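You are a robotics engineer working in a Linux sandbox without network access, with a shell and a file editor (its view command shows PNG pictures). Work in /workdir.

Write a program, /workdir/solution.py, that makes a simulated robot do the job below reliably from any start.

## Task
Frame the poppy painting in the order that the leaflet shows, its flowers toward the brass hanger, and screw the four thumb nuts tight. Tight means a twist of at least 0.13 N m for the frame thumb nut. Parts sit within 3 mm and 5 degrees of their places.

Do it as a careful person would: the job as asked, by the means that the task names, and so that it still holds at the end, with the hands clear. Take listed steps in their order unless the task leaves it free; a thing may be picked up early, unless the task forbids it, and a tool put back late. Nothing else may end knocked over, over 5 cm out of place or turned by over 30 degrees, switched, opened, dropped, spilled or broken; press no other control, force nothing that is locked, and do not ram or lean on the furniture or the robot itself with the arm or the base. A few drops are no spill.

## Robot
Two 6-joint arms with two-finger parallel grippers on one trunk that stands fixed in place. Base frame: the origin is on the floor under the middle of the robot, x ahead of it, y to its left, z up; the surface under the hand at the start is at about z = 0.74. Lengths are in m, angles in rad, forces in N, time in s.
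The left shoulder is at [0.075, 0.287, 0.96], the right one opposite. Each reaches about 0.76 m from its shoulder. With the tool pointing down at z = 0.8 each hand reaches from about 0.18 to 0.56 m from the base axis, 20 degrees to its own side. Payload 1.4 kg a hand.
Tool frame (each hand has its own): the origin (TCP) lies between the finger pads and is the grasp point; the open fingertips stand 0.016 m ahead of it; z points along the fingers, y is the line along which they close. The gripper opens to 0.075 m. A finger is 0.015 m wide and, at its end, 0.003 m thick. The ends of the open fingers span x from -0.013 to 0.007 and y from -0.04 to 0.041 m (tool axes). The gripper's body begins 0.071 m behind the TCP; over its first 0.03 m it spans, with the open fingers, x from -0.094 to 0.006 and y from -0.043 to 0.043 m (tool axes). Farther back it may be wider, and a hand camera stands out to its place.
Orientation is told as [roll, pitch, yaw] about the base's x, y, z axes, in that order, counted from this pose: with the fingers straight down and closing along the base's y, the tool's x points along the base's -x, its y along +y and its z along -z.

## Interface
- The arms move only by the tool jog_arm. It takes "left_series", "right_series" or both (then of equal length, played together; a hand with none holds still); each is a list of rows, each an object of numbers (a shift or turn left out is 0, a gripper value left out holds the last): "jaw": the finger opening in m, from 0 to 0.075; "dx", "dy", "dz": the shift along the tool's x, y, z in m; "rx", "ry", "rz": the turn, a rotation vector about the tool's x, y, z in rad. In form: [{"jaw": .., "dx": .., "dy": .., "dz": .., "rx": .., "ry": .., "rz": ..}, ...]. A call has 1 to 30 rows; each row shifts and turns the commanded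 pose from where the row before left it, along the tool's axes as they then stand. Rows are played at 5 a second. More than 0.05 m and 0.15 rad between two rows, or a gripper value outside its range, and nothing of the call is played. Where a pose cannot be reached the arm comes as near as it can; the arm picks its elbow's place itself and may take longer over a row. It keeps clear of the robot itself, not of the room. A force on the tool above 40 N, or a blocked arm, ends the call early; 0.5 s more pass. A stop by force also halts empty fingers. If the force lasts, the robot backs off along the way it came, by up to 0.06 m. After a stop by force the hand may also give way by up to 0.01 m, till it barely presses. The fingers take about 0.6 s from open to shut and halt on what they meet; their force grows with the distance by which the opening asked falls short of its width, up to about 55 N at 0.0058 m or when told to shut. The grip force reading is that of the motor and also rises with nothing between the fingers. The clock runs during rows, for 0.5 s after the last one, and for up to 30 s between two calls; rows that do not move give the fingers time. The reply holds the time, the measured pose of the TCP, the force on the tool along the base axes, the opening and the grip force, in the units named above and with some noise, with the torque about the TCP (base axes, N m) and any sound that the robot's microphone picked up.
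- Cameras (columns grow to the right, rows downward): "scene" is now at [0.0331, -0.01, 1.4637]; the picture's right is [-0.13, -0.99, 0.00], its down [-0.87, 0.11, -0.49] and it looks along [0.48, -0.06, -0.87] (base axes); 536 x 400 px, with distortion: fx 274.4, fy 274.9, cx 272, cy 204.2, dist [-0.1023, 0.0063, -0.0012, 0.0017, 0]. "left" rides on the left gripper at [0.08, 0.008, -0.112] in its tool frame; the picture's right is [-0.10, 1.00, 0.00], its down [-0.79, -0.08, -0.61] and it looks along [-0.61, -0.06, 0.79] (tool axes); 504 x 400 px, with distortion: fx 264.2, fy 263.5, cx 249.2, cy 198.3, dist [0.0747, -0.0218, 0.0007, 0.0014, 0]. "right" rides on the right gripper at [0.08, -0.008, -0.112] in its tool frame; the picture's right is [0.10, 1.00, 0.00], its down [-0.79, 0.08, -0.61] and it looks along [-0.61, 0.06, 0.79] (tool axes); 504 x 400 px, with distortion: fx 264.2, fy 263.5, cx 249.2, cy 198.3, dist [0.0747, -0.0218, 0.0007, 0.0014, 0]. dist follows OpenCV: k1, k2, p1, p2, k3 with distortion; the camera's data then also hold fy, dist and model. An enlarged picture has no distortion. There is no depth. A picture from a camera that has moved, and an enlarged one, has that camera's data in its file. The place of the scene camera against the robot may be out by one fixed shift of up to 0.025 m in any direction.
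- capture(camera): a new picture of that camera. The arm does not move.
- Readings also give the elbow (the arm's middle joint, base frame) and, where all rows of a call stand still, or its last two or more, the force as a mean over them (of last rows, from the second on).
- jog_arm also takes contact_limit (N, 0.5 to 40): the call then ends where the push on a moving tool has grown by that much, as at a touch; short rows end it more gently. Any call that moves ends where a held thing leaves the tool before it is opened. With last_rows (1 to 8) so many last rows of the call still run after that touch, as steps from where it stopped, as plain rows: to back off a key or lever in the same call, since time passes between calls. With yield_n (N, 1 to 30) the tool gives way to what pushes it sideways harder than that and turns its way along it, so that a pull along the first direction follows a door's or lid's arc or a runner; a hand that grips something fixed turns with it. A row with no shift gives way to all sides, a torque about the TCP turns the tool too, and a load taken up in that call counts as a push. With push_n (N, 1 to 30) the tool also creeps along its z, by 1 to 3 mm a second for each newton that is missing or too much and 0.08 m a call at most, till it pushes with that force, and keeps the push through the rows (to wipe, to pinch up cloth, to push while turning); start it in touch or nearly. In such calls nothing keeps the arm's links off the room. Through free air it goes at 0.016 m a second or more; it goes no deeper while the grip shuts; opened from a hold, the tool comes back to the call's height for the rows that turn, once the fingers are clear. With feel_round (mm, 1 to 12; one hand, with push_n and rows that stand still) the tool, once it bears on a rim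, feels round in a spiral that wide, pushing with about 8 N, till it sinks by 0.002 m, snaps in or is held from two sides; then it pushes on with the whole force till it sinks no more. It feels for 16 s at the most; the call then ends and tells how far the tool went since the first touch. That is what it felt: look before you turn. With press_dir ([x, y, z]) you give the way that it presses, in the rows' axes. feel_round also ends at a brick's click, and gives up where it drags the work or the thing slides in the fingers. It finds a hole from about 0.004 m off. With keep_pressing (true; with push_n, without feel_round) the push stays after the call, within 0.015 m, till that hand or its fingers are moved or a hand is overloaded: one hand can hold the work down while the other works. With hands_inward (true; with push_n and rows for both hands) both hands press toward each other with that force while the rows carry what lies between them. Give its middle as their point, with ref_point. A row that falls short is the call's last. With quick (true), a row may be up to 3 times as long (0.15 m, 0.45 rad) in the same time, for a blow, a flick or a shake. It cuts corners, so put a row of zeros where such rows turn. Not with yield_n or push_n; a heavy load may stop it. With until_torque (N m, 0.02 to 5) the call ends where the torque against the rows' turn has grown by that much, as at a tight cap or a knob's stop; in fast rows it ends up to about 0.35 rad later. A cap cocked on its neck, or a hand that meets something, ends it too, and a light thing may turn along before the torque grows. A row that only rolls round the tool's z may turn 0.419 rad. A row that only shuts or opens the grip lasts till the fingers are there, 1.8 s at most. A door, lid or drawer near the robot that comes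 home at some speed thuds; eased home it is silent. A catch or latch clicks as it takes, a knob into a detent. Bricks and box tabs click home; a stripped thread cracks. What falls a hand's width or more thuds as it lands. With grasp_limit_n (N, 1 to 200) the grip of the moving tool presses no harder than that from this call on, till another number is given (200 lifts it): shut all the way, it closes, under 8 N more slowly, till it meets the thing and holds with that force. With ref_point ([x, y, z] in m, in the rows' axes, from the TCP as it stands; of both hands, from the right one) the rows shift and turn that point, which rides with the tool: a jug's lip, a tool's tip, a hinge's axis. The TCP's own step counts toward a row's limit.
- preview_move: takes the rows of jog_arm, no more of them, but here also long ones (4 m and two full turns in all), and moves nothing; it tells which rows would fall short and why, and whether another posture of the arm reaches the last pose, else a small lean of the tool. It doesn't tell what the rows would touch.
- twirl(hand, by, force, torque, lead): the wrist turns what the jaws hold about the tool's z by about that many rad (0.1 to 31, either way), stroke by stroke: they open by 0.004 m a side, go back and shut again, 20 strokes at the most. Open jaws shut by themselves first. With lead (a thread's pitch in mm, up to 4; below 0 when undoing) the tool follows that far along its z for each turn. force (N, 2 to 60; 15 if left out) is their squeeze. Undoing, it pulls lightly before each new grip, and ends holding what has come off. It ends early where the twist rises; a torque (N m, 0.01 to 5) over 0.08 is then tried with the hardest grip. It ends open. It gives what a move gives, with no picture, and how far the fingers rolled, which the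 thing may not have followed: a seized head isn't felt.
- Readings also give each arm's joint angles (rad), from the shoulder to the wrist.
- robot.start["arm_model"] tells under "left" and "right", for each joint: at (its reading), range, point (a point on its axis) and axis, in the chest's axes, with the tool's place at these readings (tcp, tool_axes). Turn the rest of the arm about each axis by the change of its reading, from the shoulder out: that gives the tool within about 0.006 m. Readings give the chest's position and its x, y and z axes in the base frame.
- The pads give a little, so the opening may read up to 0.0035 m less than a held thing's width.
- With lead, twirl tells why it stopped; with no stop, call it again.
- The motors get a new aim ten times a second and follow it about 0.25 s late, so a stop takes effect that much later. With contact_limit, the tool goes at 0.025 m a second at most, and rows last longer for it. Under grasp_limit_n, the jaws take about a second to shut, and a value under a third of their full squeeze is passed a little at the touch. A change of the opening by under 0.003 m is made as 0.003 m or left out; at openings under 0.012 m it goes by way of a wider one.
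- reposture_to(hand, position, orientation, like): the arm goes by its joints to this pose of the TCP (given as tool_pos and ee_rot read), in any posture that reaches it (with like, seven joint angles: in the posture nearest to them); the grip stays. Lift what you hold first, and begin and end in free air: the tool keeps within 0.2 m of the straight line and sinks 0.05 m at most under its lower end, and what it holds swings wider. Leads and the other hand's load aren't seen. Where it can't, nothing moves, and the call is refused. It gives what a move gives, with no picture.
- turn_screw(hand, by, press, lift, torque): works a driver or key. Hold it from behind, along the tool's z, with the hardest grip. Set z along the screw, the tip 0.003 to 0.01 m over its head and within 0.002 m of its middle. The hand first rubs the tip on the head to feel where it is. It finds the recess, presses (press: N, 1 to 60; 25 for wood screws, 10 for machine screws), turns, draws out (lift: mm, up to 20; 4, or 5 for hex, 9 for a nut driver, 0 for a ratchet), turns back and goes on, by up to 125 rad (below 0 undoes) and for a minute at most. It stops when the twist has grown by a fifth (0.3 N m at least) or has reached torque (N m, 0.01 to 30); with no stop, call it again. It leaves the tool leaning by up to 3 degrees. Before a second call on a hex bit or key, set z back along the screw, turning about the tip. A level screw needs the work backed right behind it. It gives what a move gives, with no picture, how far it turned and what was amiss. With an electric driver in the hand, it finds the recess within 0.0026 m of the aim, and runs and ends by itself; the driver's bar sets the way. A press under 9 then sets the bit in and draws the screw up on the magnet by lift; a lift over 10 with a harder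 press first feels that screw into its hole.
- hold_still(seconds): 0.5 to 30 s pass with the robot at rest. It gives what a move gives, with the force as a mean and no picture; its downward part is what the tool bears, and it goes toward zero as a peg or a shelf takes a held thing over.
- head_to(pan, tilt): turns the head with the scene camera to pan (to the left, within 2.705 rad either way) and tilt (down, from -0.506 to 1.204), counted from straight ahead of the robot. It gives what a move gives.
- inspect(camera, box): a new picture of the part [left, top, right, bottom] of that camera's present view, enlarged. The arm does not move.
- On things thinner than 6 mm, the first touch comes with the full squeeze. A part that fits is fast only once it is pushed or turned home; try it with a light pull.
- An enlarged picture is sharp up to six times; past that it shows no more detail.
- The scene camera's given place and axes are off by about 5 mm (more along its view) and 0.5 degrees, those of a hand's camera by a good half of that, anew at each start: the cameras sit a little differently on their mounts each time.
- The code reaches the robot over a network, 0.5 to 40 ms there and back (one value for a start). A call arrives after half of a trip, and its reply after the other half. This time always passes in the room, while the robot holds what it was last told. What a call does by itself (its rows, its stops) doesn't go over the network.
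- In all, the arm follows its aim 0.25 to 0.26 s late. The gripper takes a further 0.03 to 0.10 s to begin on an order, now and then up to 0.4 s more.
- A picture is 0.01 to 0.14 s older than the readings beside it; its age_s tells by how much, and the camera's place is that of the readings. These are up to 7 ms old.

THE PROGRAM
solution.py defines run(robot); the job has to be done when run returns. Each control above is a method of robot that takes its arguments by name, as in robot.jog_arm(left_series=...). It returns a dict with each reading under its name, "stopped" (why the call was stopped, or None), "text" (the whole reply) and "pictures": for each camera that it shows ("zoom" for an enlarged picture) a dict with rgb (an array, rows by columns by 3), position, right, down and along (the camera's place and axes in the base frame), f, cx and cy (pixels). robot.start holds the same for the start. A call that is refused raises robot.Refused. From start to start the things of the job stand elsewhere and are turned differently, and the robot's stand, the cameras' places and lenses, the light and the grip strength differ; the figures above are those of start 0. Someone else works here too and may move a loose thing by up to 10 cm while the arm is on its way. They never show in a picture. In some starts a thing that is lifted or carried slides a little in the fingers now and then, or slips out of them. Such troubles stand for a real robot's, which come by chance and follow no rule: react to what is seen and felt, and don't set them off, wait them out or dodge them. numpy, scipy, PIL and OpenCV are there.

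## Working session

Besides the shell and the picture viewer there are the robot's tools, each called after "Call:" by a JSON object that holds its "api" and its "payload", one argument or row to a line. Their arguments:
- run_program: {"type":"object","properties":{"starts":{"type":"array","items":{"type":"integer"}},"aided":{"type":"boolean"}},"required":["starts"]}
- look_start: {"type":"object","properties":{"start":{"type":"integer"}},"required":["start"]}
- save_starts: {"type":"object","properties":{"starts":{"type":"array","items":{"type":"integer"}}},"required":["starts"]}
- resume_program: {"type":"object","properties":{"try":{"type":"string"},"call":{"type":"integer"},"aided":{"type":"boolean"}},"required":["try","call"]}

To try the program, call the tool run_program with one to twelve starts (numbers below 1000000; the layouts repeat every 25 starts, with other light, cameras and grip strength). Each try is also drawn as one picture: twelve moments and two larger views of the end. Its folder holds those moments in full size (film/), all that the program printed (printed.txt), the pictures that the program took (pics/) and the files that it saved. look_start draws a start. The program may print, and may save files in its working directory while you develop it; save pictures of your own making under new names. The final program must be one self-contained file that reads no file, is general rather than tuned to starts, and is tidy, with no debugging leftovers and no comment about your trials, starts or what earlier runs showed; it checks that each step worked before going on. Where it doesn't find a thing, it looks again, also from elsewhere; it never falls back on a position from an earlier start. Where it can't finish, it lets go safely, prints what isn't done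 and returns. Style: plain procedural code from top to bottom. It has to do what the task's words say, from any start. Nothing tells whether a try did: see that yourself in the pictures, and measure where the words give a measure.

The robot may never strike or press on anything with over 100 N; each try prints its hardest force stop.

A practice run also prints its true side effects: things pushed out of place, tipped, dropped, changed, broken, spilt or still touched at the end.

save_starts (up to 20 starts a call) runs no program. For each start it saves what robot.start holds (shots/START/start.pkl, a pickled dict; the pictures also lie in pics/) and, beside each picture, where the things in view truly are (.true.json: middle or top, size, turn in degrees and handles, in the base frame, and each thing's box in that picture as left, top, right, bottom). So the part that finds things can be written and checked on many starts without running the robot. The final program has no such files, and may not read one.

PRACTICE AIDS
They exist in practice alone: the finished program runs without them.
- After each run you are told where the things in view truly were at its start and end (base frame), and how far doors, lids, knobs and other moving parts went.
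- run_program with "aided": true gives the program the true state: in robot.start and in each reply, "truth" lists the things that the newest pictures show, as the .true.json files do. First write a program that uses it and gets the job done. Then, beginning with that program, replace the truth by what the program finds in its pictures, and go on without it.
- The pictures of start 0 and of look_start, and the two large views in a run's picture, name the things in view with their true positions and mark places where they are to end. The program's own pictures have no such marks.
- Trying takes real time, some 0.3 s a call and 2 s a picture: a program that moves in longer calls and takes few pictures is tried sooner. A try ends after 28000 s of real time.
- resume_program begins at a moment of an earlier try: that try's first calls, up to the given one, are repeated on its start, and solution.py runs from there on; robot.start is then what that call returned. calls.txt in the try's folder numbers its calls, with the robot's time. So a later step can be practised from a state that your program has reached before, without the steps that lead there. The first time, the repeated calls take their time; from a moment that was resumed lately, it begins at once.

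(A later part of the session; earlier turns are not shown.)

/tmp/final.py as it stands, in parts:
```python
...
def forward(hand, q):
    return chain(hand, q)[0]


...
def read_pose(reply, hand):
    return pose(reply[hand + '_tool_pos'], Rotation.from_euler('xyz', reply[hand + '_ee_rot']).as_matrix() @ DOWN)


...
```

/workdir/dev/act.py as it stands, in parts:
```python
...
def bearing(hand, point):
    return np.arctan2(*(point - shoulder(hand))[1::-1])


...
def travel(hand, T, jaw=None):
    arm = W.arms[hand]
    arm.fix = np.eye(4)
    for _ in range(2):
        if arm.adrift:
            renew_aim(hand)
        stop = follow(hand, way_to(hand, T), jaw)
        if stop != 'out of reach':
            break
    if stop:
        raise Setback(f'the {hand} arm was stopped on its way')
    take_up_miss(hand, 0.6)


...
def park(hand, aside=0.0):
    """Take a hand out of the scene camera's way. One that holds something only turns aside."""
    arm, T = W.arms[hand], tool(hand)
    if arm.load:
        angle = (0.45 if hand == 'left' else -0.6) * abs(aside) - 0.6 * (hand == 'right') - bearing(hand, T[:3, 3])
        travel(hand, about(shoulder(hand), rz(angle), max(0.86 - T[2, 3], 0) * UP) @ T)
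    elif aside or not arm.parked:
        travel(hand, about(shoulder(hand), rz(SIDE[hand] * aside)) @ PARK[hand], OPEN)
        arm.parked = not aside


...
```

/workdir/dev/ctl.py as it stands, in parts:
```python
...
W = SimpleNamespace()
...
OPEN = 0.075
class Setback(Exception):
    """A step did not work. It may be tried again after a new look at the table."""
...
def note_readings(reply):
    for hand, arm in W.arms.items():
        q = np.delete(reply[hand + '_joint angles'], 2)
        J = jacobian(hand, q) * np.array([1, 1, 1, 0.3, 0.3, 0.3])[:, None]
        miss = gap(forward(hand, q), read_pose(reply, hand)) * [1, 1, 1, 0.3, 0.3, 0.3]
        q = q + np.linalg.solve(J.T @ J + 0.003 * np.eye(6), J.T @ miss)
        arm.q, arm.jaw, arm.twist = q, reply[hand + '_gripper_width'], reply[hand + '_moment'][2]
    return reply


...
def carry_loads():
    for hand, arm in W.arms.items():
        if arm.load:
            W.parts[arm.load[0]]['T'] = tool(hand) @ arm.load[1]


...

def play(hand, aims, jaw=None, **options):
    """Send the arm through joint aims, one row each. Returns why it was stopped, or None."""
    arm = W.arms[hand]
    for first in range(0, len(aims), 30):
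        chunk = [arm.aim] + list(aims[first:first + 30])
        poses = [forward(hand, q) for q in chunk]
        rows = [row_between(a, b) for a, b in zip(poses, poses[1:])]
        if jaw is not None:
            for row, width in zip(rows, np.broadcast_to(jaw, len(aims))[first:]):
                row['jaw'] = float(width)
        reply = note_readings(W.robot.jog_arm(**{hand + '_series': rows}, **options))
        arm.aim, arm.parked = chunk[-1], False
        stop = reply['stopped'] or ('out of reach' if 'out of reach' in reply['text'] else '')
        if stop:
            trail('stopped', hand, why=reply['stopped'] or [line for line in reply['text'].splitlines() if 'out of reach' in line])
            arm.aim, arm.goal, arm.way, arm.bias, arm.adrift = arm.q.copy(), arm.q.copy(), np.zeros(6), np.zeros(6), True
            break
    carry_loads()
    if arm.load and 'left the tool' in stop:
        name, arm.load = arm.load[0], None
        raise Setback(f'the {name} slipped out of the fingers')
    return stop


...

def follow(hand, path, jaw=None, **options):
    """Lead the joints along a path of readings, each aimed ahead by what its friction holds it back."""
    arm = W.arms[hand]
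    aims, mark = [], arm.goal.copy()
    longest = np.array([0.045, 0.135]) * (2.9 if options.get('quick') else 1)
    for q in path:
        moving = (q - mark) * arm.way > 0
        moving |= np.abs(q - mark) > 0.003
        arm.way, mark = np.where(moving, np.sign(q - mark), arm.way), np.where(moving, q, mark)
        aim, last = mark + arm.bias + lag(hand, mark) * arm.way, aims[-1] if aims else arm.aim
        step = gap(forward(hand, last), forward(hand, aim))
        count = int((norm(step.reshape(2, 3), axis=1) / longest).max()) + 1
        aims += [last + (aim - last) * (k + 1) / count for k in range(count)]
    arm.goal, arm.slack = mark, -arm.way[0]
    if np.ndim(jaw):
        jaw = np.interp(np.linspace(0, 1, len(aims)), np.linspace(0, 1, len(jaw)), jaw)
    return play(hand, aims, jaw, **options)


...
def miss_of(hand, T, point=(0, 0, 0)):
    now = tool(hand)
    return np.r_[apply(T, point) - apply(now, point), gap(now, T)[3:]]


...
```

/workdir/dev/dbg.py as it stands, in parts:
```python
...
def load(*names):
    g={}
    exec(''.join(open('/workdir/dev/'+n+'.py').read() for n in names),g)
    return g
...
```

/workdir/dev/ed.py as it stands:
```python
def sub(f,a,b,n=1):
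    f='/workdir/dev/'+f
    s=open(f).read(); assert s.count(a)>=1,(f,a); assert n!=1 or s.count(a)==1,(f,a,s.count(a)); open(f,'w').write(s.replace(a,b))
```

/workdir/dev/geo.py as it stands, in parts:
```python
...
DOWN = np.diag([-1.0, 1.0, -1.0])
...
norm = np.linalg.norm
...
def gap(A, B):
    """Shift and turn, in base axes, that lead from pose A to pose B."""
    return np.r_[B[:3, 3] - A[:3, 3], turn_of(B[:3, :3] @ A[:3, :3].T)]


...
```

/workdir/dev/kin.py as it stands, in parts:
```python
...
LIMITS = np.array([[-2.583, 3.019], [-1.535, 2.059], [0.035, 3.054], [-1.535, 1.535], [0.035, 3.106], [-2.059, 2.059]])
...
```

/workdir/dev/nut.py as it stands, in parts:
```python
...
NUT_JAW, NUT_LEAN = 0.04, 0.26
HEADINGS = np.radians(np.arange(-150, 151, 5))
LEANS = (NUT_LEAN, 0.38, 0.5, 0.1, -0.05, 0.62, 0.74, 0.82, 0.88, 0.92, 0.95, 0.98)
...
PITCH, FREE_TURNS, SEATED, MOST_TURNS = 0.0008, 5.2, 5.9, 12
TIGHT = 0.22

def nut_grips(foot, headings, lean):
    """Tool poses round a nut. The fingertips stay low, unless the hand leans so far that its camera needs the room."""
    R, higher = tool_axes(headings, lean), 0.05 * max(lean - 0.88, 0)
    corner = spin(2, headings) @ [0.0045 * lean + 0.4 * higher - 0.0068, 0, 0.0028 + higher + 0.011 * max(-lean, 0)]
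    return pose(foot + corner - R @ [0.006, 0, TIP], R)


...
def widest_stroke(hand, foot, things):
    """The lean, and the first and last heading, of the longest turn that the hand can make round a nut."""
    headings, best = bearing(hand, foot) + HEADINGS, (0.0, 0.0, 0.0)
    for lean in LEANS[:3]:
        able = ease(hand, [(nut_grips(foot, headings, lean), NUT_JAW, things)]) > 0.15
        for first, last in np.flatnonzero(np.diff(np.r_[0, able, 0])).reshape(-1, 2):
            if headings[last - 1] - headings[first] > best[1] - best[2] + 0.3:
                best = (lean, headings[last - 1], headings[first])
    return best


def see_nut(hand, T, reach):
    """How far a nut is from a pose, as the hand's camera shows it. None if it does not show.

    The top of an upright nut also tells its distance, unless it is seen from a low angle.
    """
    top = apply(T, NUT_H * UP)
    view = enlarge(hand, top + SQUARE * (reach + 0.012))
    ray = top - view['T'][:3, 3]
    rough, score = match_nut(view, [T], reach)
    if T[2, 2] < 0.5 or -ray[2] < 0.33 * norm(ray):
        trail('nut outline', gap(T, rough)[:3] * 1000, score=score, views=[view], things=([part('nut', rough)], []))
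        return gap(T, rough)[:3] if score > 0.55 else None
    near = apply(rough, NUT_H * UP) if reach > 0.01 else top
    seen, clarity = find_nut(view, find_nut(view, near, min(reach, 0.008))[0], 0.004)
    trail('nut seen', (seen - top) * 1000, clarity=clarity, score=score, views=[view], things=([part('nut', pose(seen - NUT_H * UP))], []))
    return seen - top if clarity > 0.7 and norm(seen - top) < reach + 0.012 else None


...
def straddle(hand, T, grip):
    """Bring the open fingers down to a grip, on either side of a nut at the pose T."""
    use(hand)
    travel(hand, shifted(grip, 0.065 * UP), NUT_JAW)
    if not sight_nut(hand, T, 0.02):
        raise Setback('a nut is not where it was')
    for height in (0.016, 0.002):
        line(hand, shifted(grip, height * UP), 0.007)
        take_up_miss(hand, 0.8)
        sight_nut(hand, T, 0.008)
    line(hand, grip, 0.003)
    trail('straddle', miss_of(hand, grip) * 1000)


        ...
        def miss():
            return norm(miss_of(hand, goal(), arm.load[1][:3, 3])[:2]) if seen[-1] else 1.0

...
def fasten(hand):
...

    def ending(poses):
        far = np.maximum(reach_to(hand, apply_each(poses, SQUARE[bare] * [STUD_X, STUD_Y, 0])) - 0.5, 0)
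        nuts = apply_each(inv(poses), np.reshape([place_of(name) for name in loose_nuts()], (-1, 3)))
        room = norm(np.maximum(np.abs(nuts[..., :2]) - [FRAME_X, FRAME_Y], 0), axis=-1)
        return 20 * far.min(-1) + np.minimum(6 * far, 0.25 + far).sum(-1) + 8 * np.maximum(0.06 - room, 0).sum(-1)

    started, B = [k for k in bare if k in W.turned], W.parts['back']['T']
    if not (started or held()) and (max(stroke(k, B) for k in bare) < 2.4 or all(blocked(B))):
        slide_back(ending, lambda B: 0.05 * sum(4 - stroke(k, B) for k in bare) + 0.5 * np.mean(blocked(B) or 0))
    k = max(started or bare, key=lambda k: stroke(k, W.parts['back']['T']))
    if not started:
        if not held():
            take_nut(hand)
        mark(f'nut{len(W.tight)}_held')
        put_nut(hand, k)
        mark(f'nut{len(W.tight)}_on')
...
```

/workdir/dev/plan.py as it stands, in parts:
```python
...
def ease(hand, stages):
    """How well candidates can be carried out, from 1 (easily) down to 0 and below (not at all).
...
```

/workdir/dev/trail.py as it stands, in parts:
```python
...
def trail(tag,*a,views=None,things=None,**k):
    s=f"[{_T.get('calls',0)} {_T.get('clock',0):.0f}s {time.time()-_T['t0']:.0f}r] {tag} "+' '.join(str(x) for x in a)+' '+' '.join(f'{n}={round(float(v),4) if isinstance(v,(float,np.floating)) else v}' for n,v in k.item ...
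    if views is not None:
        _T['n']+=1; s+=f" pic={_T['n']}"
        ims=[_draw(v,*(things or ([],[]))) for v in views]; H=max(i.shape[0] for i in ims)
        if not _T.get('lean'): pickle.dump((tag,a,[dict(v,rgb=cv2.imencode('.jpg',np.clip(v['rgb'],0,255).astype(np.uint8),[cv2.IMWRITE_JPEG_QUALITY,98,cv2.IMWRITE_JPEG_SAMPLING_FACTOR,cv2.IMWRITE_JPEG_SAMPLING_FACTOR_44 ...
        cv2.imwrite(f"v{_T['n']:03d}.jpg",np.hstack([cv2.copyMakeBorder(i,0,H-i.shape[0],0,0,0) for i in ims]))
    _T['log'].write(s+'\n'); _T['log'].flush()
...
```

```bash
cd /workdir/dev && cat shove.py && cat lay.py
```

```text
# ---------------------------------------------------------------- sliding the back to where the hands can work

SLIDE_STEP = np.array([0.0125, 0.0125, np.pi / 24])


def route(ending, judge):
    """The cheapest way to slide the back between the other things, as poses.

    ending gives a cost for stopping at each of many poses, and judge a further one for the best place at each turn.
    """
    B = W.parts['back']['T']
    axes = [np.arange(-16, 9), np.arange(-20, 21), np.arange(-24, 24)]
    x, y, yaw = np.moveaxis(np.stack(np.meshgrid(*axes, indexing='ij'), -1) * SLIDE_STEP + [*B[:2, 3], yaw_of(B)], -1, 0)
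    poses = pose(np.stack([x, y, TABLE + 0 * x], -1), spin(2, yaw))
    free = np.min([distance(np.dstack([GRID, np.full(GRID.shape[:2], TABLE + z)]), obstacles(['back']) + [STAND])
                   for z in (0.005, 0.0155)], 0).astype(np.float32)
    foot = np.vstack([lattice((0.5, 1 / 16), (0.5, 1 / 12)) * [2 * FRAME_X, 2 * FRAME_Y],
                      [[s * 0.012, FRAME_Y + 0.024] for s in (1, -1)]])
    room = np.zeros(x.shape)
    for k in range(x.shape[2]):
        cells = (poses[:, :, k, None, :2, 3] + foot @ poses[0, 0, k, :2, :2].T - GRID[0, 0]) / CELL
        room[:, :, k] = sample(free, cells[..., ::-1]).min(-1)
    nearest = np.minimum(*[reach_to(hand, poses[..., :3, 3]) for hand in SIDE])
    toll = 1 + 4 * (np.maximum(0.018 - room, 0) / 0.012) ** 3 + (np.maximum(nearest - 0.59, 0) / 0.015) ** 2
    index, links = np.arange(x.size).reshape(x.shape), []
    for move in itertools.product((-1, 0, 1), repeat=3):
        a, b = index[1:-1, 1:-1].ravel(), np.roll(index, move, (0, 1, 2))[1:-1, 1:-1].ravel()
        links.append([norm(move * SLIDE_STEP * [1, 1, 0.08]) * (toll.flat[a] + toll.flat[b]) / 2, a, b])
    weights, a, b = map(np.concatenate, zip(*links))
    cost, before = dijkstra(sparse.csr_matrix((weights, (a, b)), (x.size,) * 2), True, index[16, 20, 24], True)
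    cost = cost.reshape(x.shape) + ending(poses) + 0.03 * toll
    ends = [index[..., k].flat[cost[..., k].argmin()] for k in range(0, x.shape[2], 2)]
    path = [min(ends, key=lambda end: cost.flat[end] + judge(poses.reshape(-1, 4, 4)[end]))]
    while before[path[-1]] >= 0:
        path.append(before[path[-1]])
    path = np.column_stack([x.flat[path[::-1]], y.flat[path[::-1]], np.unwrap(yaw.flat[path[::-1]])])
    path[1:-1] = (path[:-2] + 2 * path[1:-1] + path[2:]) / 4
    return np.array([flat(px, py, TABLE, angle) for px, py, angle in path])


def longest_slide(path):
    """The hand and the grip that can follow a path farthest, and the number of its poses."""
    framed = 'frame' in W.laid
    grips = border_grips('frame' if framed else 'back')
    G = np.array([shifted(grip.T, WALL_H * framed * UP) for grip in grips])
    costs, best = np.array([grip.cost for grip in grips]), (-1, None, None, 0, 0)
    for hand in SIDE:
        poses = path @ G[:, None]
        score = ease(hand, [(poses, grips[0].width + 0.01, obstacles(['back'])), (shifted(poses, 0.04 * UP), 0, None)])
        score = np.minimum.accumulate(score, 1)
        merit = np.where(score > 0.1, np.arange(len(path)) + 2 * score - 2 * costs[:, None] + 0.5 * (hand == W.last), -1)
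        k, last = np.unravel_index(merit.argmax(), merit.shape)
        if merit[k, last] > best[0]:
            best = (merit[k, last], hand, G[k], grips[k].width, last + 1)
    return best[1:]


def slide_back(ending, judge):
    """Slide the back, empty or framed, in as many grips as it takes, to where the cost of ending is low."""
    for _ in range(5):
        path = route(ending, judge)
        hand, G, width, count = longest_slide(path)
        trail('SLIDE', hand, count, len(path), path[-1][:2, 3] * 1000, np.degrees(yaw_of(path[-1])))
        if count < 2:
            return
        grip_border(hand, 'back', G, width, 40)
        through(hand, [T for A, B in zip(path, path[1:count]) for T in steps(A @ G, B @ G, 0.012)])
        set_jaw(hand, width + 0.01, 3)
        W.arms[hand].load = None
        W.parts['back']['T'] = flat(*place_of('back')[:2], TABLE, yaw_of(W.parts['back']['T']))
        rise(hand, 0.05)
        survey()
        true_pose('back')
        if count == len(path):
            return


# ---------------------------------------------------------------- the layers

PINCHED = ('painting', 'pane')


def pickings(name):
    """For each hand, the grips that can pick a layer up where it lies, each with its ease and its angles."""
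    T, things = W.parts[name]['T'], obstacles(LAYERS[:LAYERS.index(name) + 1])
    grips, picks = (pinch_grips(name), pinch_picks) if name in PINCHED else (border_grips(name), border_picks)
    return {hand: [(grip, *pick) for grip, *pick in zip(grips, *picks(hand, grips, T, things)) if pick[0] > 0]
            for hand in SIDE}


def choose(name, picks, B):
    """The easiest way to lay a layer into the back, if that stands at B. None if there is no way."""
    ways = []
    things = obstacles(LAYERS[:LAYERS.index(name) + 1] + ['back']) + [dict(W.parts['back'], T=B)]
    for hand, flip in itertools.product([hand for hand in picks if picks[hand]], (0, np.pi)[:1 + (name != 'painting')]):
        grips, seat = [pick[0] for pick in picks[hand]], flat(0, 0, SEAT[name], flip)
        if name in PINCHED:
            places = pinch_places(hand, grips, B @ seat, things)
        else:
            places = border_places(hand, grips, B @ flat(0, 0, WALL_H + 0.002, flip), things)
        for (grip, a, *pick), b, *place in zip(picks[hand], *places):
            awkward = grip.cost
            if name in PINCHED:
                awkward += np.interp(pick[0], DIPS, DIP_COSTS) + 0.2 * (pick[1] + place[0]) + 30 * place[2] - 0.37
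            if b > 0:
                ways.append(SimpleNamespace(hand=hand, grip=grip, seat=seat, pick=pick, place=place,
                                            score=min(a, b) - awkward + 0.03 * (hand == W.last)))
    return max(ways, key=lambda way: way.score, default=None)


def place_back():
    """If the hands cannot easily lay everything into the back where it stands, turn it and bring it nearer."""
    picks = {name: pickings(name) for name in LAYERS}

    def hardship(B, names=PINCHED):
        ways = [choose(name, picks[name], B) for name in names]
        return 1 - min(way.score if way else -2 for way in ways)

    def ending(poses):
        return 6 * np.maximum(np.maximum(*[reach_to(hand, poses[..., :3, 3]) for hand in SIDE]) - 0.56, 0)

    trail('WAYS', [round(float(hardship(W.parts['back']['T'], [name])), 2) for name in LAYERS])
    if hardship(W.parts['back']['T'], LAYERS) > 0.55:
        slide_back(ending, lambda B: 3 * hardship(B))


def measure_load(hand, name, view):
    """See how a held part sits in the fingers: a pinched sheet by the scene camera, others by the hand's own."""
    carry_loads()
    pivot, spread = inv(W.arms[hand].load[1])[:3, 3], [0.002, 0.002, 0.002, 0.03, 0.03, 0.02]
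    if name in PINCHED:
        view = enlarge('scene', np.vstack([apply(W.parts[n]['T'], corners_of(n)) for n in (name, 'back')]), 0.08)
        B = W.parts['back']['T']
        back = max((fit_part('back', T, [view], [0.003, 0.003, 0, 0, 0, 0.01], (8, 5, 3, 2))
                    for T in (B, seek('back', view, B, [(0.016, 0.002)] * 2 + [(0, 1)] * 3 + [(0.04, 0.02)]))), key=support)
        view['T'], spread = B @ inv(back.T) @ view['T'], [0.003, 0.003, 0.0003, 0.01, 0.01, 0.04]
    fit = fit_part(name, W.parts[name]['T'], [view], spread, (11, 7, 4, 3, 2), pivot)
    if fit.share < 0.7:
        slid = seek(name, view, tool(hand), [(0.02, 0.002), (0, 1), (0.02, 0.002), (0, 1), (0.24, 0.02), (0, 1)])
        other = fit_part(name, slid, [view], spread, (7, 4, 3, 2), pivot)
        trail('slid?', gap(fit.T, other.T) * 1000, fit.share, other.share)
        if other.share > fit.share + 0.06 and other.count > fit.count:
            fit = other
    seen = accept(name, fit, [view])
    hold(hand, name)
    return seen


def take_by_border(hand, name, way):
    grip_border(hand, name, way.grip.T, way.grip.width, 200 if name == 'frame' else 15)
    rise(hand, 0.045, 0.008)
    measure_load(hand, name, capture(hand))


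def pinch_path(grip, dips, jaws, tilts, count=11):
    """Poses in a sheet's axes, and openings, with the lower finger under the sheet's edge; each goes from .. to."""
    rows = np.column_stack([np.linspace(*span, count) for span in (dips, jaws, tilts)])
    return np.array([under_edge(grip, *row) for row in rows]), rows[:, 1]


def take_by_pinch(hand, name, way):
    """Reach under a sheet's edge, nip it lightly, tip it up until it lies flat between the fingers and lift it."""
    arm, grip, (dip, tilt) = W.arms[hand], way.grip, way.pick

    def at(back, height=0.0):
        return shifted(W.parts[name]['T'] @ scoop(grip, dip, back), height * UP)

    use(hand)
    travel(hand, at(0.018, 0.04), PINCH_JAW)
    first_sight(hand, name)
    line(hand, at(0.022, 0.008), 0.008)
    take_up_miss(hand, 0.7)
    sight(hand, name)
    W.touched.add(name)
    line(hand, at(0.016), 0.003)
    line(hand, at(0), 0.004)
    sight(hand, name)
    trail('scooped', miss_of(hand, at(0)) * 1000)
    T, nip = W.parts[name]['T'], OVERLAP * np.tan(dip) + THICK[name]
    through(hand, steps(intended(hand), T @ under_edge(grip, dip, nip), 0.0015), [PINCH_JAW, nip + 0.003], grasp_limit_n=5)
    set_jaw(hand, 0.0, 6)
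    trail('nipped', arm.jaw, nip)
    poses = T @ pinch_path(grip, (dip, tilt), (nip, THICK[name]), (0.0, tilt))[0]
    if through(hand, poses):
        line(hand, poses[-1], 0.005)
    set_jaw(hand, 0.0, 4, grasp_limit_n=30)
    trail('closed', arm.jaw)
    if arm.jaw < 0.0005:
        raise Setback(f'the fingers missed the {name}')
    arm.load, arm.taken = (name, inv(grip.T)), tool(hand)
    rise(hand, 0.035, 0.01)


def holding_at(hand, T):
    """The tool's pose that puts the held part at a pose in the back's axes."""
    return W.parts['back']['T'] @ T @ inv(W.arms[hand].load[1])


def come_over(hand, name, T, point, back, near):
    """Bring the held part to a pose in the back's axes, until the cameras show a point of it near its goal."""
    arm = W.arms[hand]

    def miss():
        d = miss_of(hand, holding_at(hand, T), apply(arm.load[1], point))
        trail('over', name, d * 1000)
        return norm(d[:3] * [1, 1, 0.4]) + 0.06 * abs(d[5])

    travel(hand, shifted(holding_at(hand, T), (STUD_H + 0.025 - apply(T, point)[2]) * UP))
    seen = [measure_load(hand, name, first_sight(hand, 'back'))]
    settle(hand, lambda: holding_at(hand, T), W.parts['back']['T'][:3, :3] @ back, lambda: miss() < near,
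           lambda: seen.append(measure_load(hand, name, sight(hand, 'back'))), 6)
    if not any(seen) or miss() > 0.006:
        put_back(hand)
        raise Setback(f'the {name} could not be brought over its place')


def lay_in(hand, name, way):
    """Dip one corner of a sheet into the pocket, slide it to the side wall, push its edge to the far wall and let go."""
    arm, side = W.arms[hand], way.grip.side
    edge = edge_frame(side)
    tilt = way.place[0] if name in PINCHED else 0.008 / half_length(side)
    sign = -1 if (inv(edge) @ way.grip.T)[1, 0] > 0 else 1
    roll, low = sign * 0.005 / half_length(side + 1), max(SEAT[name] - 0.002, WALL_H - 0.008)
    corner = apply(edge, [2 * half_length(side), -sign * half_length(side + 1), 0])
    axes = (way.seat @ edge)[:3, :3] * [1, -sign, 1]

    def sheet(ahead, aside, height, tilt=tilt, roll=0.0):
        return shifted(way.seat @ tipped(side, tilt, roll), axes @ [ahead, aside, height - SEAT[name]])

    come_over(hand, name, sheet(-0.004, -0.003, WALL_H + 0.004, roll=roll), corner, axes @ [0, -0.002, 0.022], 0.002)
    mark(name + '_over')
    marks = [sheet(-0.004, -0.003, low, roll=roll), sheet(-0.004, 0.004, low, roll=roll), sheet(-0.003, 0.003, low),
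             sheet(0.005, 0.002, low)]
    marks.append(sheet(0.005, 0.002, SEAT[name] - 0.0005) if name in PINCHED else sheet(0.005, 0.002, SEAT[name] + 0.003, 0))
    marks = [intended(hand)] + [holding_at(hand, T) for T in marks]
    through(hand, [T for A, B in zip(marks, marks[1:]) for T in steps(A, B, 0.002) + [B]])
    true_pose(name)
    W.parts['back']['T'] = W.parts['back']['T'] @ pose(axes @ [0.003, 0.001, 0])
    load, arm.load = arm.load[1], None
    if name in PINCHED:
        poses, jaws = pinch_path(way.grip, (tilt, way.place[1]), (0.013, 0.02), (tilt, letting_go(name, side, way.place[2])))
        poses = W.parts['back']['T'] @ shifted(way.seat @ poses, 0.002 * axes[:, 0]) @ inv(load @ way.grip.T)
        set_jaw(hand, 0.013, 3)
        through(hand, poses[1:], jaws[1:])
        line(hand, poses[-1] @ pose([0, 0, -0.022]), 0.003)
    else:
        set_jaw(hand, way.grip.width + 0.007, 3)
    W.parts[name]['T'] = W.parts['back']['T'] @ way.seat
    rise(hand, 0.04)


def in_back(name, points):
    return apply(inv(W.parts['back']['T']) @ W.parts[name]['T'], points)


def lay_on(hand, name, way):
    """Lower the frame over the studs."""
    holes = SQUARE * [STUD_X, STUD_Y, 0]
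    for _ in range(6):
        come_over(hand, name, shifted(way.seat, (STUD_H + 0.003 - WALL_H) * UP), np.zeros(3), 0.015 * UP, 0.0009)
        mark(name + '_over')
        rise(hand, STUD_H - 0.008 - in_back(name, holes)[:, 2].mean(), 0.002)
        measure_load(hand, name, sight(hand, 'back'))
        trail('tops', in_back(name, holes)[:, 2] * 1000)
        true_pose(name)
        if in_back(name, holes)[:, 2].max() < STUD_H - 0.002:
            break
        rise(hand, 0.03, 0.006)
    else:
        raise Setback('the frame does not go over the studs')
    rise(hand, WALL_H - 0.001 - in_back(name, holes)[:, 2].mean(), 0.003)
    W.arms[hand].load = None
    set_jaw(hand, way.grip.width + 0.007, 3)
    W.parts[name]['T'] = W.parts['back']['T'] @ way.seat
    rise(hand, 0.05)


def viewpoint(hand, side):
    """A tool pose to the left or right of the line from the shoulder, from which the camera sees into the back."""
    arm, middle = W.arms[hand], place_of('back')
    aside, lean, short, up = np.array(list(itertools.product((0.3, 0.55, 0.8, 1.05), (-0.1, 0.1, 0.3, 0.5),
                                                             (-0.03, 0, 0.03, 0.06), (0.09, 0.12)))).T
    heading = bearing(hand, middle) + side * aside
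    poses = pose(middle + np.column_stack([-short * np.cos(heading), -short * np.sin(heading), up]), tool_axes(heading, lean))
    rim = apply(W.parts['back']['T'], lattice((1, 0.5), (1, 0.5), (0, 1)) * [FRAME_X, FRAME_Y, 0] + WALL_H * UP)
    blind = finger_mask(dict(arm.whole, T=arm.camera), np.eye(4), OPEN)
    uv = np.array([project(dict(arm.whole, T=T @ arm.camera), rim) for T in poses])
    shown = (in_view(arm.whole, uv, 5) & (sample(blind, uv) < 0.5)).mean(1)
    able = np.minimum(ease(hand, [(poses, OPEN, obstacles())]), 0.3)
    return poses[(3 * able + shown + 0.25 * aside - 0.3 * lean - 2 * up - short).argmax()]


def look_from_both_sides(hand, anchor, rider):
    """Two enlarged views of the back, placed by the part that is the anchor. The rider keeps its place on that part."""
    views, riding = [], inv(W.parts[anchor]['T']) @ W.parts[rider]['T']
    for T in sorted([viewpoint(hand, side) for side in (1, -1)], key=lambda T: norm(gap(tool(hand), T)[3:])):
        travel(hand, T, OPEN)
        first_sight(hand, anchor)
        W.parts[rider]['T'] = W.parts[anchor]['T'] @ riding
        view = enlarge(hand, apply(W.parts['back']['T'], corners_of('back')))
        locate(hand, view, [anchor])
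        views.append(dict(view, T=inv(W.parts[anchor]['T']) @ tool(hand) @ W.arms[hand].camera))
    return [dict(view, T=W.parts[anchor]['T'] @ view['T']) for view in views]


def studs_show(hand):
    """Whether the studs stand out of the frame's holes. One of them may be hidden."""
    views = look_from_both_sides(hand, 'frame', 'back')
    holes = apply(W.parts['frame']['T'], SQUARE * [STUD_X, STUD_Y, 0] + FRAME_H * UP)
    scores = [max(find_pin(view, hole, STUD_R, STUD_H - FRAME_TOP, 0.003)[1] for view in views) for hole in holes]
    trail('SEAT frame', np.array(scores), views=views, things=([W.parts['frame']], scenery(['frame'])))
    true_pose('frame')
    return sorted(scores)[1] > 0.35


def examine(hand, name):
    """Find how the newest sheet lies in the back. Returns whether it is in its seat, not on one wall or two."""
    views = look_from_both_sides(hand, 'back', name)
    B, step, guesses = W.parts['back']['T'], WALL_H - SEAT[name], [W.parts[name]['T']]
    flip = flat(0, 0, 0, np.round(yaw_of(inv(B) @ guesses[0]) / np.pi) * np.pi)
    for i, j in itertools.product((0, 1, -1), repeat=2):
        height, slope = (0.75, 0.25) if i and j else (0.5 * bool(i or j), 0.5)
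        guesses.append(B @ pose([0.002 * i, 0.002 * j, SEAT[name] + step * height],
                                turn(np.array([j / SHEET_Y, -i / SHEET_X, 0]) * step * slope)) @ flip)
    spread, reaches = [0.003, 0.003, 0.002, 0.03, 0.03, 0.03], (12, 7, 4, 2)
    best = max((fit_part(name, T, views, spread, reaches) for T in guesses), key=support)
    if best.share < 0.65:
        W.parts[name]['T'] = best.T
        guesses = [seek(name, view, best.T, [(0.022, 0.001)] * 2 + [(0, 1)] * 3 + [(0.09, 0.03)], 4) for view in views]
        best = max([best] + [fit_part(name, T, views, spread, reaches) for T in guesses], key=support)
    true_pose(name)
    if best.share < 0.35 or best.count < 60:
        trail('NOT SEEN', name, share=best.share, count=best.count, views=views, things=([dict(W.parts[name], T=best.T)], scenery([name])))
        raise Setback(f'the {name} is not in the back')
    W.parts[name]['T'] = best.T
    trail('SEAT', name, 'over', overhang(name)[0].mean(1) * 1000, 'high', overhang(name)[1].mean(1) * 1000, share=best.share, count=best.count, views=views, things=([W.parts[name]], scenery([name])))
    return overhang(name)[1].max() < max(0.5 * step, 0.0018)


def overhang(name):
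    """For each side of the pocket, how far a sheet reaches over its wall and how high it lies there, at both ends."""
    ends = [apply(inv(edge_frame(side)), in_back(name, SQUARE * [SHEET_X, SHEET_Y, 0])) for side in range(4)]
    ends = np.array([sorted(e[np.argsort(e[:, 0])[:2]].tolist(), key=lambda p: p[1]) for e in ends])
    return -ends[..., 0] - 0.001, ends[..., 2] - SEAT[name]


def push(anchor, poses, costs, inward, length, things):
    """Push with shut fingers, from the handiest of some tool poses in a part's axes."""
    stages = [(W.parts[anchor]['T'] @ shifted(poses, d), 0, things) for d in (0 * UP, length * inward, 0.04 * UP)]
    scores = {hand: ease(hand, stages) - costs + 0.2 * (hand == W.last) for hand in SIDE}
    hand = max(scores, key=lambda hand: scores[hand].max())
    T = poses[scores[hand].argmax()]
    trail('PUSH', anchor, hand, inward, length, scores[hand].max())
    if scores[hand].max() < -0.5:
        raise Setback('no hand can reach to push a sheet')

    def at(ahead, height):
        return W.parts[anchor]['T'] @ shifted(T, ahead * inward + height * UP)

    use(hand)
    travel(hand, at(0, 0.04), 0.0)
    first_sight(hand, anchor)
    settle(hand, lambda: at(0, 0.012), 0.02 * UP, lambda: norm(miss_of(hand, at(0, 0.012))[:3]) < 0.002,
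           lambda: sight(hand, anchor), 3)
    line(hand, at(0, 0), 0.004)
    line(hand, at(length, 0), 0.002)
    line(hand, at(length - 0.008, 0), 0.003)
    rise(hand, 0.05)


def nudge(name):
    """Push a sheet that lies on a wall into the pocket, through that wall's gap."""
    over, high = overhang(name)
    side = int((over.mean(1) + 0.3 * high.mean(1)).argmax())
    start, inward = max(over[side].max(), 0) + 0.006, edge_frame(side)[:3, 0]
    poses, costs = pushes(side, 0.006 * np.sign(over[side, 1] - over[side, 0]), start)
    push('back', poses, costs, inward, start + 0.003, obstacles([name]))
    W.parts[name]['T'] = shifted(W.parts[name]['T'], W.parts['back']['T'][:3, :3] @ inward * max(over[side].mean(), 0))


def recentre(name):
    """Push a sheet that has slid along its rest back to the middle."""
    off = apply(inv(W.parts[name]['T']), place_of(name + ' rest'))
    side = max(range(4), key=lambda side: edge_frame(side)[:3, 0] @ off)
    inward, (poses, costs) = edge_frame(side)[:3, 0], pushes(side, 0.0, 0.008)
    push(name, shifted(poses, -(WALL_H + 0.001) * UP), costs, inward, 0.008 + inward @ off, obstacles([name]))


def absorb(name):
    """From now on a layer counts as a part of the back. Under the pane the sheets look duller."""
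    back, thing = W.parts['back'], W.parts.pop(name)
    blocks = thing['blocks'] + SEAT[name] * np.r_[UP, UP, 0, 0]
    if name == 'frame':
        turned = np.round((yaw_of(thing['T']) - yaw_of(back['T'])) / np.pi) * np.pi
        back['T'] = flat(*thing['T'][:2, 3], TABLE, yaw_of(thing['T']) - turned)
        back['blocks'] = np.vstack([back['blocks'], blocks])
    else:
        back['filling'] = back['filling'] + list(blocks)
    if name == 'pane':
        dull = {PAINT['red']: 'glazed red', PAINT['cream']: 'glazed cream', PAINT['table']: 'glazed cream'}
        back['filling'] = [np.r_[b[:6], [PAINT[dull.get(paint, 'unsure')] for paint in b[6:]]] for b in back['filling']]
    W.laid.append(name)


def seated(name):
    """Whether the newest layer lies in its seat. A sheet that has only caught on a wall is pushed in."""
    T = inv(W.parts['back']['T']) @ W.parts[name]['T']
    if norm(T[:2, 3]) > 0.012 or abs(T[1, 0]) > 0.12:
        return False
    if name == 'frame':
        return studs_show(W.last)
    for _ in range(5):
        if examine(W.last, name):
            return True
        nudge(name)
    return examine(W.last, name)


def take(name):
    """Pick a layer up in a way that also lets the hand lay it in."""
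    W.way = choose(name, pickings(name), W.parts['back']['T'])
    if not W.way:
        if name in THICK and norm(in_back(name, np.zeros(3))[:2]) < 0.06:
            nudge(name)
        elif name in THICK and 0.006 < norm((place_of(name) - place_of(name + ' rest'))[:2]) < 0.06:
            recentre(name)
        raise Setback(f'no hand can bring the {name} to the back')
    trail('WAY', name, W.way.hand, W.way.score, W.way.grip.side, np.degrees(W.way.pick + W.way.place), W.way.grip.cost)
    (take_by_pinch if name in PINCHED else take_by_border)(W.way.hand, name, W.way)


def stack(name):
    """Lay one layer in its place and see that it lies there."""
    if held() or not seated(name):
        if not held():
            take(name)
        (lay_on if name == 'frame' else lay_in)(W.way.hand, name, W.way)
        mark(name + '_laid')
        if not seated(name):
            raise Setback(f'the {name} does not lie flat')
    absorb(name)
    mark(name)
```

```bash
cd /workdir/runs && cat 04[058]*/trail.txt | grep "\] straddle" | sed 's/.*straddle \[\(.*\)\].*/\1/' | python3 -c "
import sys,numpy as np
np.set_printoptions(precision=1,suppress=True,linewidth=200)
a=np.loadtxt(sys.stdin); print(len(a))
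l=np.hypot(a[:,0],a[:,1])
print('lat',np.percentile(l,[50,90,95,99]),np.sort(l)[-14:]); print('z',np.percentile(a[:,2],[5,50,95]),np.sort(a[:,2])[:14],np.sort(a[:,2])[-10:])"
grep -n "rest\|SETBACK\|SCREW\|TRUE nut" 048_start135/trail.txt | awk -F: '$1>200' | cut -c1-190 | tail -52 | head -40; grep "TURN" 048_start135/trail.txt | tail -22 | cut -c1-170
```

```text
326
lat [1.5 3.3 3.8 7.7] [4.  4.1 4.2 4.5 4.6 4.9 5.  6.2 6.5 6.8 8.  8.6 8.6 9.2]
z [-1.9  1.   3.5] [-11.2  -9.8  -9.8  -9.7  -9.3  -3.7  -3.6  -3.3  -3.   -2.9  -2.4  -2.3  -2.3  -2.1] [4.2 4.3 4.5 5.  5.2 5.3 7.2 7.4 8.1 8.7]
494:[429 728s 1167r] refit gilt rest [-0.66  0.19 -0.   -0.    0.   -5.42] share=0.5312 count=51 pic=253
495:[429 728s 1168r] refit pane rest [-0.16 -0.03 -0.   -0.    0.    1.36] share=0.4804 count=49 pic=254
505:[433 728s 1178r] SCREW 3 0.26 2.4632172471937057 -1.3765071071938193 
522:[463 765s 1229r] TRUE nut [0.464, -0.066, 0.782] yaw 67.0 tilt 0 [0.775, 0.788] back [ 492. -170.] 142.0 
527:[473 773s 1241r] refit painting rest [  -5.71   -1.74   -0.      0.      0.   -138.82] share=0.404 count=40 pic=267
528:[473 773s 1241r] refit red rest [ 0.12  0.04  0.    0.    0.   -0.22] share=0.3402 count=33 pic=268
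529:[473 773s 1242r] refit cream rest [-0.05 -0.02 -0.    0.    0.   -1.19] share=0.5514 count=59 pic=269
530:[473 773s 1242r] refit gilt rest [-8.35  7.   -0.   -0.    0.    2.97] share=0.617 count=58 pic=270
531:[473 773s 1242r] refit pane rest [-0.86  0.08 -0.   -0.    0.   -2.  ] share=0.4118 count=42 pic=271
564:[500 811s 1289r] TRUE nut [0.385, -0.168, 0.787] yaw 136.0 tilt 0 [0.78, 0.793] back [ 492. -170.] 142.0 
566:[502 814s 1292r] SCREW 0 0.26 2.3160145563633994 -1.4364433354244093 
577:[519 834s 1319r] TRUE nut [0.385, -0.169, 0.786] yaw -60.0 tilt 0 [0.78, 0.793] back [ 491. -169.] 143.0 
580:[525 844s 1336r] TRUE nut [0.384, -0.17, 0.786] yaw 85.0 tilt 0 [0.779, 0.792] back [ 491. -169.] 143.0 
583:[531 855s 1353r] TRUE nut [0.383, -0.171, 0.785] yaw -128.0 tilt 0 [0.779, 0.792] back [ 490. -169.] 143.0 
586:[537 865s 1370r] TRUE nut [0.383, -0.171, 0.785] yaw 31.0 tilt 0 [0.778, 0.791] back [ 490. -170.] 143.0 
589:[543 875s 1386r] TRUE nut [0.383, -0.172, 0.784] yaw 176.0 tilt 0 [0.778, 0.791] back [ 490. -170.] 144.0 
592:[549 886s 1402r] TRUE nut [0.382, -0.173, 0.784] yaw -37.0 tilt 0 [0.777, 0.79] back [ 489. -170.] 144.0 
595:[555 896s 1422r] TRUE nut [0.382, -0.173, 0.783] yaw 120.0 tilt 0 [0.777, 0.79] back [ 489. -170.] 144.0 
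598:[561 906s 1441r] TRUE nut [0.381, -0.174, 0.783] yaw -96.0 tilt 0 [0.776, 0.789] back [ 488. -171.] 144.0 
601:[567 916s 1460r] TRUE nut [0.381, -0.175, 0.782] yaw 51.0 tilt 0 [0.776, 0.789] back [ 488. -171.] 145.0 
618:[586 939s 1520r] TRUE nut [0.38, -0.176, 0.782] yaw -151.0 tilt 0 [0.775, 0.788] back [ 487. -171.] 145.0 
630:[604 956s 1561r] TRUE nut [0.38, -0.177, 0.782] yaw 121.0 tilt 0 [0.775, 0.788] back [ 487. -171.] 145.0 
635:[614 963s 1571r] refit painting rest [-0.16 -0.48 -0.    0.    0.    2.5 ] share=0.4762 count=30 pic=305
636:[614 963s 1572r] refit red rest [0.03 0.   0.   0.   0.   2.48] share=0.4124 count=40 pic=306
637:[614 963s 1572r] refit cream rest [ 0.08  0.02 -0.    0.    0.    0.8 ] share=0.5421 count=58 pic=307
638:[614 963s 1572r] refit gilt rest [ 0.    0.18 -0.   -0.    0.   -0.21] share=0.5161 count=48 pic=308
639:[614 963s 1573r] refit pane rest [ 0.07 -0.01 -0.   -0.    0.   -0.23] share=0.4216 count=43 pic=309
653:[624 980s 1592r] SETBACK the fingers did not close on the part 
658:[636 990s 1605r] refit painting rest [-4.11  1.57 -0.   -0.    0.   89.63] share=0.4915 count=29 pic=317
659:[636 990s 1605r] refit red rest [ 0.07  0.01  0.    0.    0.   -2.71] share=0.3814 count=37 pic=318
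660:[636 990s 1605r] refit cream rest [ 0.08 -0.02 -0.    0.    0.    0.3 ] share=0.514 count=55 pic=319
661:[636 990s 1605r] refit gilt rest [ 0.12 -0.25 -0.   -0.   -0.   -0.79] share=0.4731 count=44 pic=320
662:[636 990s 1605r] refit pane rest [-0.05 -0.01 -0.   -0.    0.    0.06] share=0.402 count=41 pic=321
676:[646 1007s 1625r] SETBACK the fingers did not close on the part 
681:[658 1018s 1641r] refit painting rest [-5.3   1.16 -0.   -0.    0.   97.41] share=0.5472 count=29 pic=329
682:[658 1018s 1642r] refit red rest [ 0.01  0.06  0.    0.    0.   -1.43] share=0.3814 count=37 pic=330
683:[658 1018s 1642r] refit cream rest [-0.17 -0.   -0.    0.    0.    0.21] share=0.5421 count=58 pic=331
684:[658 1018s 1642r] refit gilt rest [-0.49  0.27 -0.   -0.    0.   -3.74] share=0.5269 count=49 pic=332
685:[658 1018s 1642r] refit pane rest [ 0.06  0.02 -0.   -0.    0.    0.58] share=0.402 count=41 pic=333
699:[668 1036s 1659r] SETBACK the fingers did not close on the part 
[572 924s 1473r] TURN 0 5.47 1.7160145563633995 twist=0.11 rise=[0.04] jaw=0.0204 F=[1.5, 0.6, -1.4]
[573 925s 1477r] TURN 0 5.52 1.4160145563633995 twist=0.08 rise=[0.] jaw=0.0204 F=[2.9, -0.7, -0.1]
[574 926s 1481r] TURN 0 5.57 1.1160145563633994 twist=0.09 rise=[0.01] jaw=0.0196 F=[2.4, -0.6, -1.2]
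[575 928s 1485r] TURN 0 5.61 0.8160145563633994 twist=0.1 rise=[0.02] jaw=0.0192 F=[-1.0, -1.3, -0.1]
[576 929s 1489r] TURN 0 5.66 0.5160145563633993 twist=0.08 rise=[-0.] jaw=0.0192 F=[3.7, 0.3, -1.0]
[577 930s 1493r] TURN 0 5.71 0.21601455636339933 twist=0.1 rise=[0.02] jaw=0.0192 F=[1.1, 0.3, -0.3]
[578 931s 1496r] TURN 0 5.76 -0.08398544363660065 twist=0.06 rise=[-0.02] jaw=0.0192 F=[-0.4, 0.2, 2.0]
[579 932s 1500r] TURN 0 5.80 -0.38398544363660064 twist=0.11 rise=[0.03] jaw=0.0192 F=[-2.4, -2.5, 1.9]
[580 934s 1503r] TURN 0 5.85 -0.6839854436366006 twist=0.08 rise=[-0.] jaw=0.0192 F=[-1.5, -1.6, 1.8]
[581 935s 1507r] TURN 0 5.90 -0.9839854436366007 twist=0.06 rise=[-0.02] jaw=0.0192 F=[-1.9, -2.8, 1.1]
[582 936s 1512r] TURN 0 5.93 -1.1439854436366006 twist=0.12 rise=[0.04] jaw=0.0192 F=[-0.5, -1.0, 4.6]
[583 937s 1514r] TURN 0 5.95 -1.3039854436366005 twist=0.03 rise=[-0.05] jaw=0.0192 F=[-4.9, -2.5, 6.6]
[584 938s 1517r] TURN 0 5.97 -1.4364433354244093 twist=0.07 rise=[-0.01] jaw=0.0192 F=[-3.6, -2.0, 6.3]
[590 944s 1530r] TURN 0 6.00 2.1560145563633992 twist=0.1 rise=[0.02] jaw=0.0204 F=[4.1, 1.0, 3.6]
[591 945s 1533r] TURN 0 6.02 1.9960145563633993 twist=0.06 rise=[-0.02] jaw=0.02 F=[2.3, 0.7, 4.6]
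[592 946s 1535r] TURN 0 6.05 1.8360145563633994 twist=0.08 rise=[0.] jaw=0.02 F=[3.6, 1.1, 3.8]
[593 947s 1537r] TURN 0 6.07 1.6760145563633995 twist=0.08 rise=[0.] jaw=0.0196 F=[0.8, 1.2, 2.9]
[594 948s 1540r] TURN 0 6.10 1.5160145563633995 twist=0.1 rise=[0.02] jaw=0.0196 F=[4.1, 0.8, 3.5]
[595 949s 1543r] TURN 0 6.13 1.3560145563633996 twist=0.15 rise=[0.07] jaw=0.0196 F=[3.6, 0.2, 4.8]
[596 950s 1546r] TURN 0 6.15 1.1960145563633997 twist=0.24 rise=[0.16] jaw=0.0196 F=[1.4, -2.6, 4.9]
[599 952s 1552r] TURN 0 6.18 1.0360145563633998 twist=0.26 rise=[0.23 0.18 0.18] jaw=0.0196 F=[1.7, -0.9, 4.1]
[602 955s 1559r] TURN 0 6.20 0.8760145563633998 twist=0.35 rise=[0.44 0.31 0.27] jaw=0.0196 F=[2.5, -1.8, 4.7]
```

```bash
cd /workdir/dev && cat dbg.py && cat > /tmp/e1.py <<'E'
from ed import sub
sub('ctl.py','''def play(hand, aims, jaw=None, **options):
    """Send the arm through joint aims, one row each. Returns why it was stopped, or None."""
''','''def heed(hand, reply):
    """Take in the reply to a move. Returns why the arm was stopped, if it was."""
    arm, stop = W.arms[hand], reply['stopped'] or 'out of reach' * ('out of reach' in reply['text'])
    note_readings(reply)
    carry_loads()
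    if stop:
        trail('stopped', hand, why=reply['stopped'] or [line for line in reply['text'].splitlines() if 'out of reach' in line])
        arm.aim, arm.goal, arm.way, arm.bias, arm.adrift = arm.q.copy(), arm.q.copy(), np.zeros(6), np.zeros(6), True
    if arm.load and 'left the tool' in stop:
        name, arm.load = arm.load[0], None
        raise Setback(f'the {name} slipped out of the fingers')
    return stop


def play(hand, aims, jaw=None, **options):
    """Send the arm through joint aims, one row each. Returns why it was stopped, if it was."""
''')
s=open('ctl.py').read()
a=s.index("        reply = note_readings(W.robot.jog_arm(")
b=s.index("def follow(")
s=s[:a]+'''        reply = W.robot.jog_arm(**{hand + '_series': rows}, **options)
        arm.aim, arm.parked = chunk[-1], False
        stop = heed(hand, reply)
        if stop:
            break
    return stop


def renew_aim(hand):
    """Make sure from which pose the robot counts the next rows: stops and touches shift it. For free air only."""
    arm = W.arms[hand]
    aim = np.clip(arm.aim - arm.bias, LIMITS[:, 0] + 0.02, LIMITS[:, 1] - 0.02)
    T = forward(hand, aim)
    try:
        reply = W.robot.reposture_to(hand=hand, position=T[:3, 3].tolist(), like=np.insert(aim, 2, 0).tolist(),
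                                     orientation=Rotation.from_matrix(T[:3, :3] @ DOWN).as_euler('xyz').tolist())
    except W.robot.Refused as reason:
        print('The aim could not be renewed:', reason)
    else:
        trail('renew', hand, arm.bias * 1000, gap(forward(hand, arm.q), read_pose(reply, hand)) * 1000)
        arm.aim, arm.bias, arm.adrift = aim, np.zeros(6), False
        heed(hand, reply)


'''+s[b:]
open('ctl.py','w').write(s)
sub('ctl.py','''        arm.q, arm.jaw, arm.twist = q, reply[hand + '_gripper_width'], reply[hand + '_moment'][2]
    return reply
''','''        arm.q, arm.jaw, arm.twist = q, reply[hand + '_gripper_width'], reply[hand + '_moment'][2]
''')
sub('act.py','''        if arm.adrift:
            renew_aim''','''        if arm.adrift or np.abs(arm.bias).max() > 0.025:
            renew_aim''')
sub('act.py','''PARK[hand], OPEN)
        arm.parked''','''PARK[hand], OPEN)
        renew_aim(hand)
        arm.parked''')
sub('nut.py','''if clarity > 0.7 and norm''','''if clarity > 0.7 and score > 0.35 and norm''')
sub('nut.py','''    trail('straddle', miss_of(hand, grip) * 1000)
''','''    miss = miss_of(hand, grip)
    trail('straddle', miss * 1000)
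    if norm(miss[:2]) > 0.007 or miss[2] < -0.006:
        raise Setback('the fingers do not come down round a nut')
''')
sub('nut.py','''    headings, best = bearing(hand, foot) + HEADINGS, (0.0, 0.0, 0.0)
    for lean in LEANS[:3]:
        able = ease(hand, [(nut_grips(foot, headings, lean), NUT_JAW, things)]) > 0.15
        for first, last in np.flatnonzero(np.diff(np.r_[0, able, 0])).reshape(-1, 2):
            if headings[last - 1] - headings[first] > best[1] - best[2] + 0.3:
                best = (lean, headings[last - 1], headings[first])
    return best
''','''    headings, best = bearing(hand, foot) + HEADINGS, (0.0, 0.0, 0.0)
    scores = {lean: ease(hand, [(nut_grips(foot, headings, lean), NUT_JAW, things)]) for lean in LEANS[:3]}
    for least, lean in itertools.product((0.6, 0.35, 0.15), scores):
        for first, last in np.flatnonzero(np.diff(np.r_[0, scores[lean] > least, 0])).reshape(-1, 2):
            if GOOD_STROKE > best[1] - best[2] < headings[last - 1] - headings[first] - 0.15:
                best = (lean, headings[last - 1], headings[first])
    return best
''')
sub('nut.py','TIGHT = 0.22','TIGHT, GOOD_STROKE = 0.22, 2.4')
sub('nut.py','< 2.4 or','< GOOD_STROKE or')
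E
python3 /tmp/e1.py 2>&1 || PYTHONPATH=. python3 /tmp/e1.py; grep -n "note_readings" *.py | grep -v "^[tp][0-9]"
```

```text
import json,sys,glob,pickle
import numpy as np, cv2
from util import loadpic,grid
np.set_printoptions(precision=4,suppress=True,linewidth=180)
def load(*names):
    g={}
    exec(''.join(open('/workdir/dev/'+n+'.py').read() for n in names),g)
    return g
def draw(g,view,things,others=[],s=1.0):
    im=cv2.resize(np.clip(view['rgb'],0,255).astype(np.uint8)[:,:,::-1].copy(),None,fx=s,fy=s,interpolation=cv2.INTER_CUBIC)
    X,n,step=g['outline'](view,things,others)
    if len(X):
        f,st,us=g['find_edges'](view,X,n,step,3)
        for uv,a,b,c in zip(g['project'](view,X),f,st,us):
            col=(255,0,255) if not c else (0,255,0) if b>0.2 and abs(a)<0.9 else (0,0,255)
            cv2.circle(im,tuple(np.round(((uv+0.5)*s-0.5)*16).astype(int).tolist()),16,col,-1,cv2.LINE_AA,4)
    return im

def loadv(run,n):
    tag,a,views,things,tools=pickle.load(open(sorted(glob.glob(f'/workdir/runs/{run}*'))[0]+f'/v{n:03d}.pkl','rb'))
    for v in views:
        v['rgb']=cv2.imdecode(v['rgb'],1).astype(np.float32)
        if v['blind'] is not None: v['blind']=np.unpackbits(v['blind']).reshape(v['rgb'].shape[:2]).astype(np.float32)
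    return tag,a,views,things,tools

def tile(ims,cols,f='/tmp/a.png'):
    W_=max(i.shape[1] for i in ims); H=max(i.shape[0] for i in ims)
    ims=[cv2.copyMakeBorder(i,0,H-i.shape[0],0,W_-i.shape[1],0) for i in ims]
    while len(ims)%cols: ims.append(ims[0]*0)
    cv2.imwrite(f,np.vstack([np.hstack(ims[i:i+cols]) for i in range(0,len(ims),cols)]))
Traceback (most recent call last):
  File "/tmp/e1.py", line 1, in <module>
    from ed import sub
ModuleNotFoundError: No module named 'ed'
ctl.py:27:def note_readings(reply):
ctl.py:218:    note_readings(reply)
exp19.py:13:            r=note_readings(robot.jog_arm(**ser))
exp23.py:14:    note_readings(robot.reposture_to(hand=h,position=P[:3,3].tolist(),orientation=e.tolist())); say('reposture')
exp23.py:17:    note_readings(robot.jog_arm(right_series=[dict(dx=-0.03)]*6)); say('far')
exp23.py:18:    note_readings(robot.jog_arm(right_series=[dict(dx=0.03)]*6)); say('back')
exp6.py:10:    say('shut',note_readings(robot.jog_arm(right_series=[{'jaw':0.0}]*4,grasp_limit_n=25)))
exp6.py:26:        r=note_readings(robot.twirl(hand=h,by=3.0 if k<2 else 12.0,lead=1.0,torque=0.2)); say('twirl',r); true_of('nut',s); true_of('back')
```

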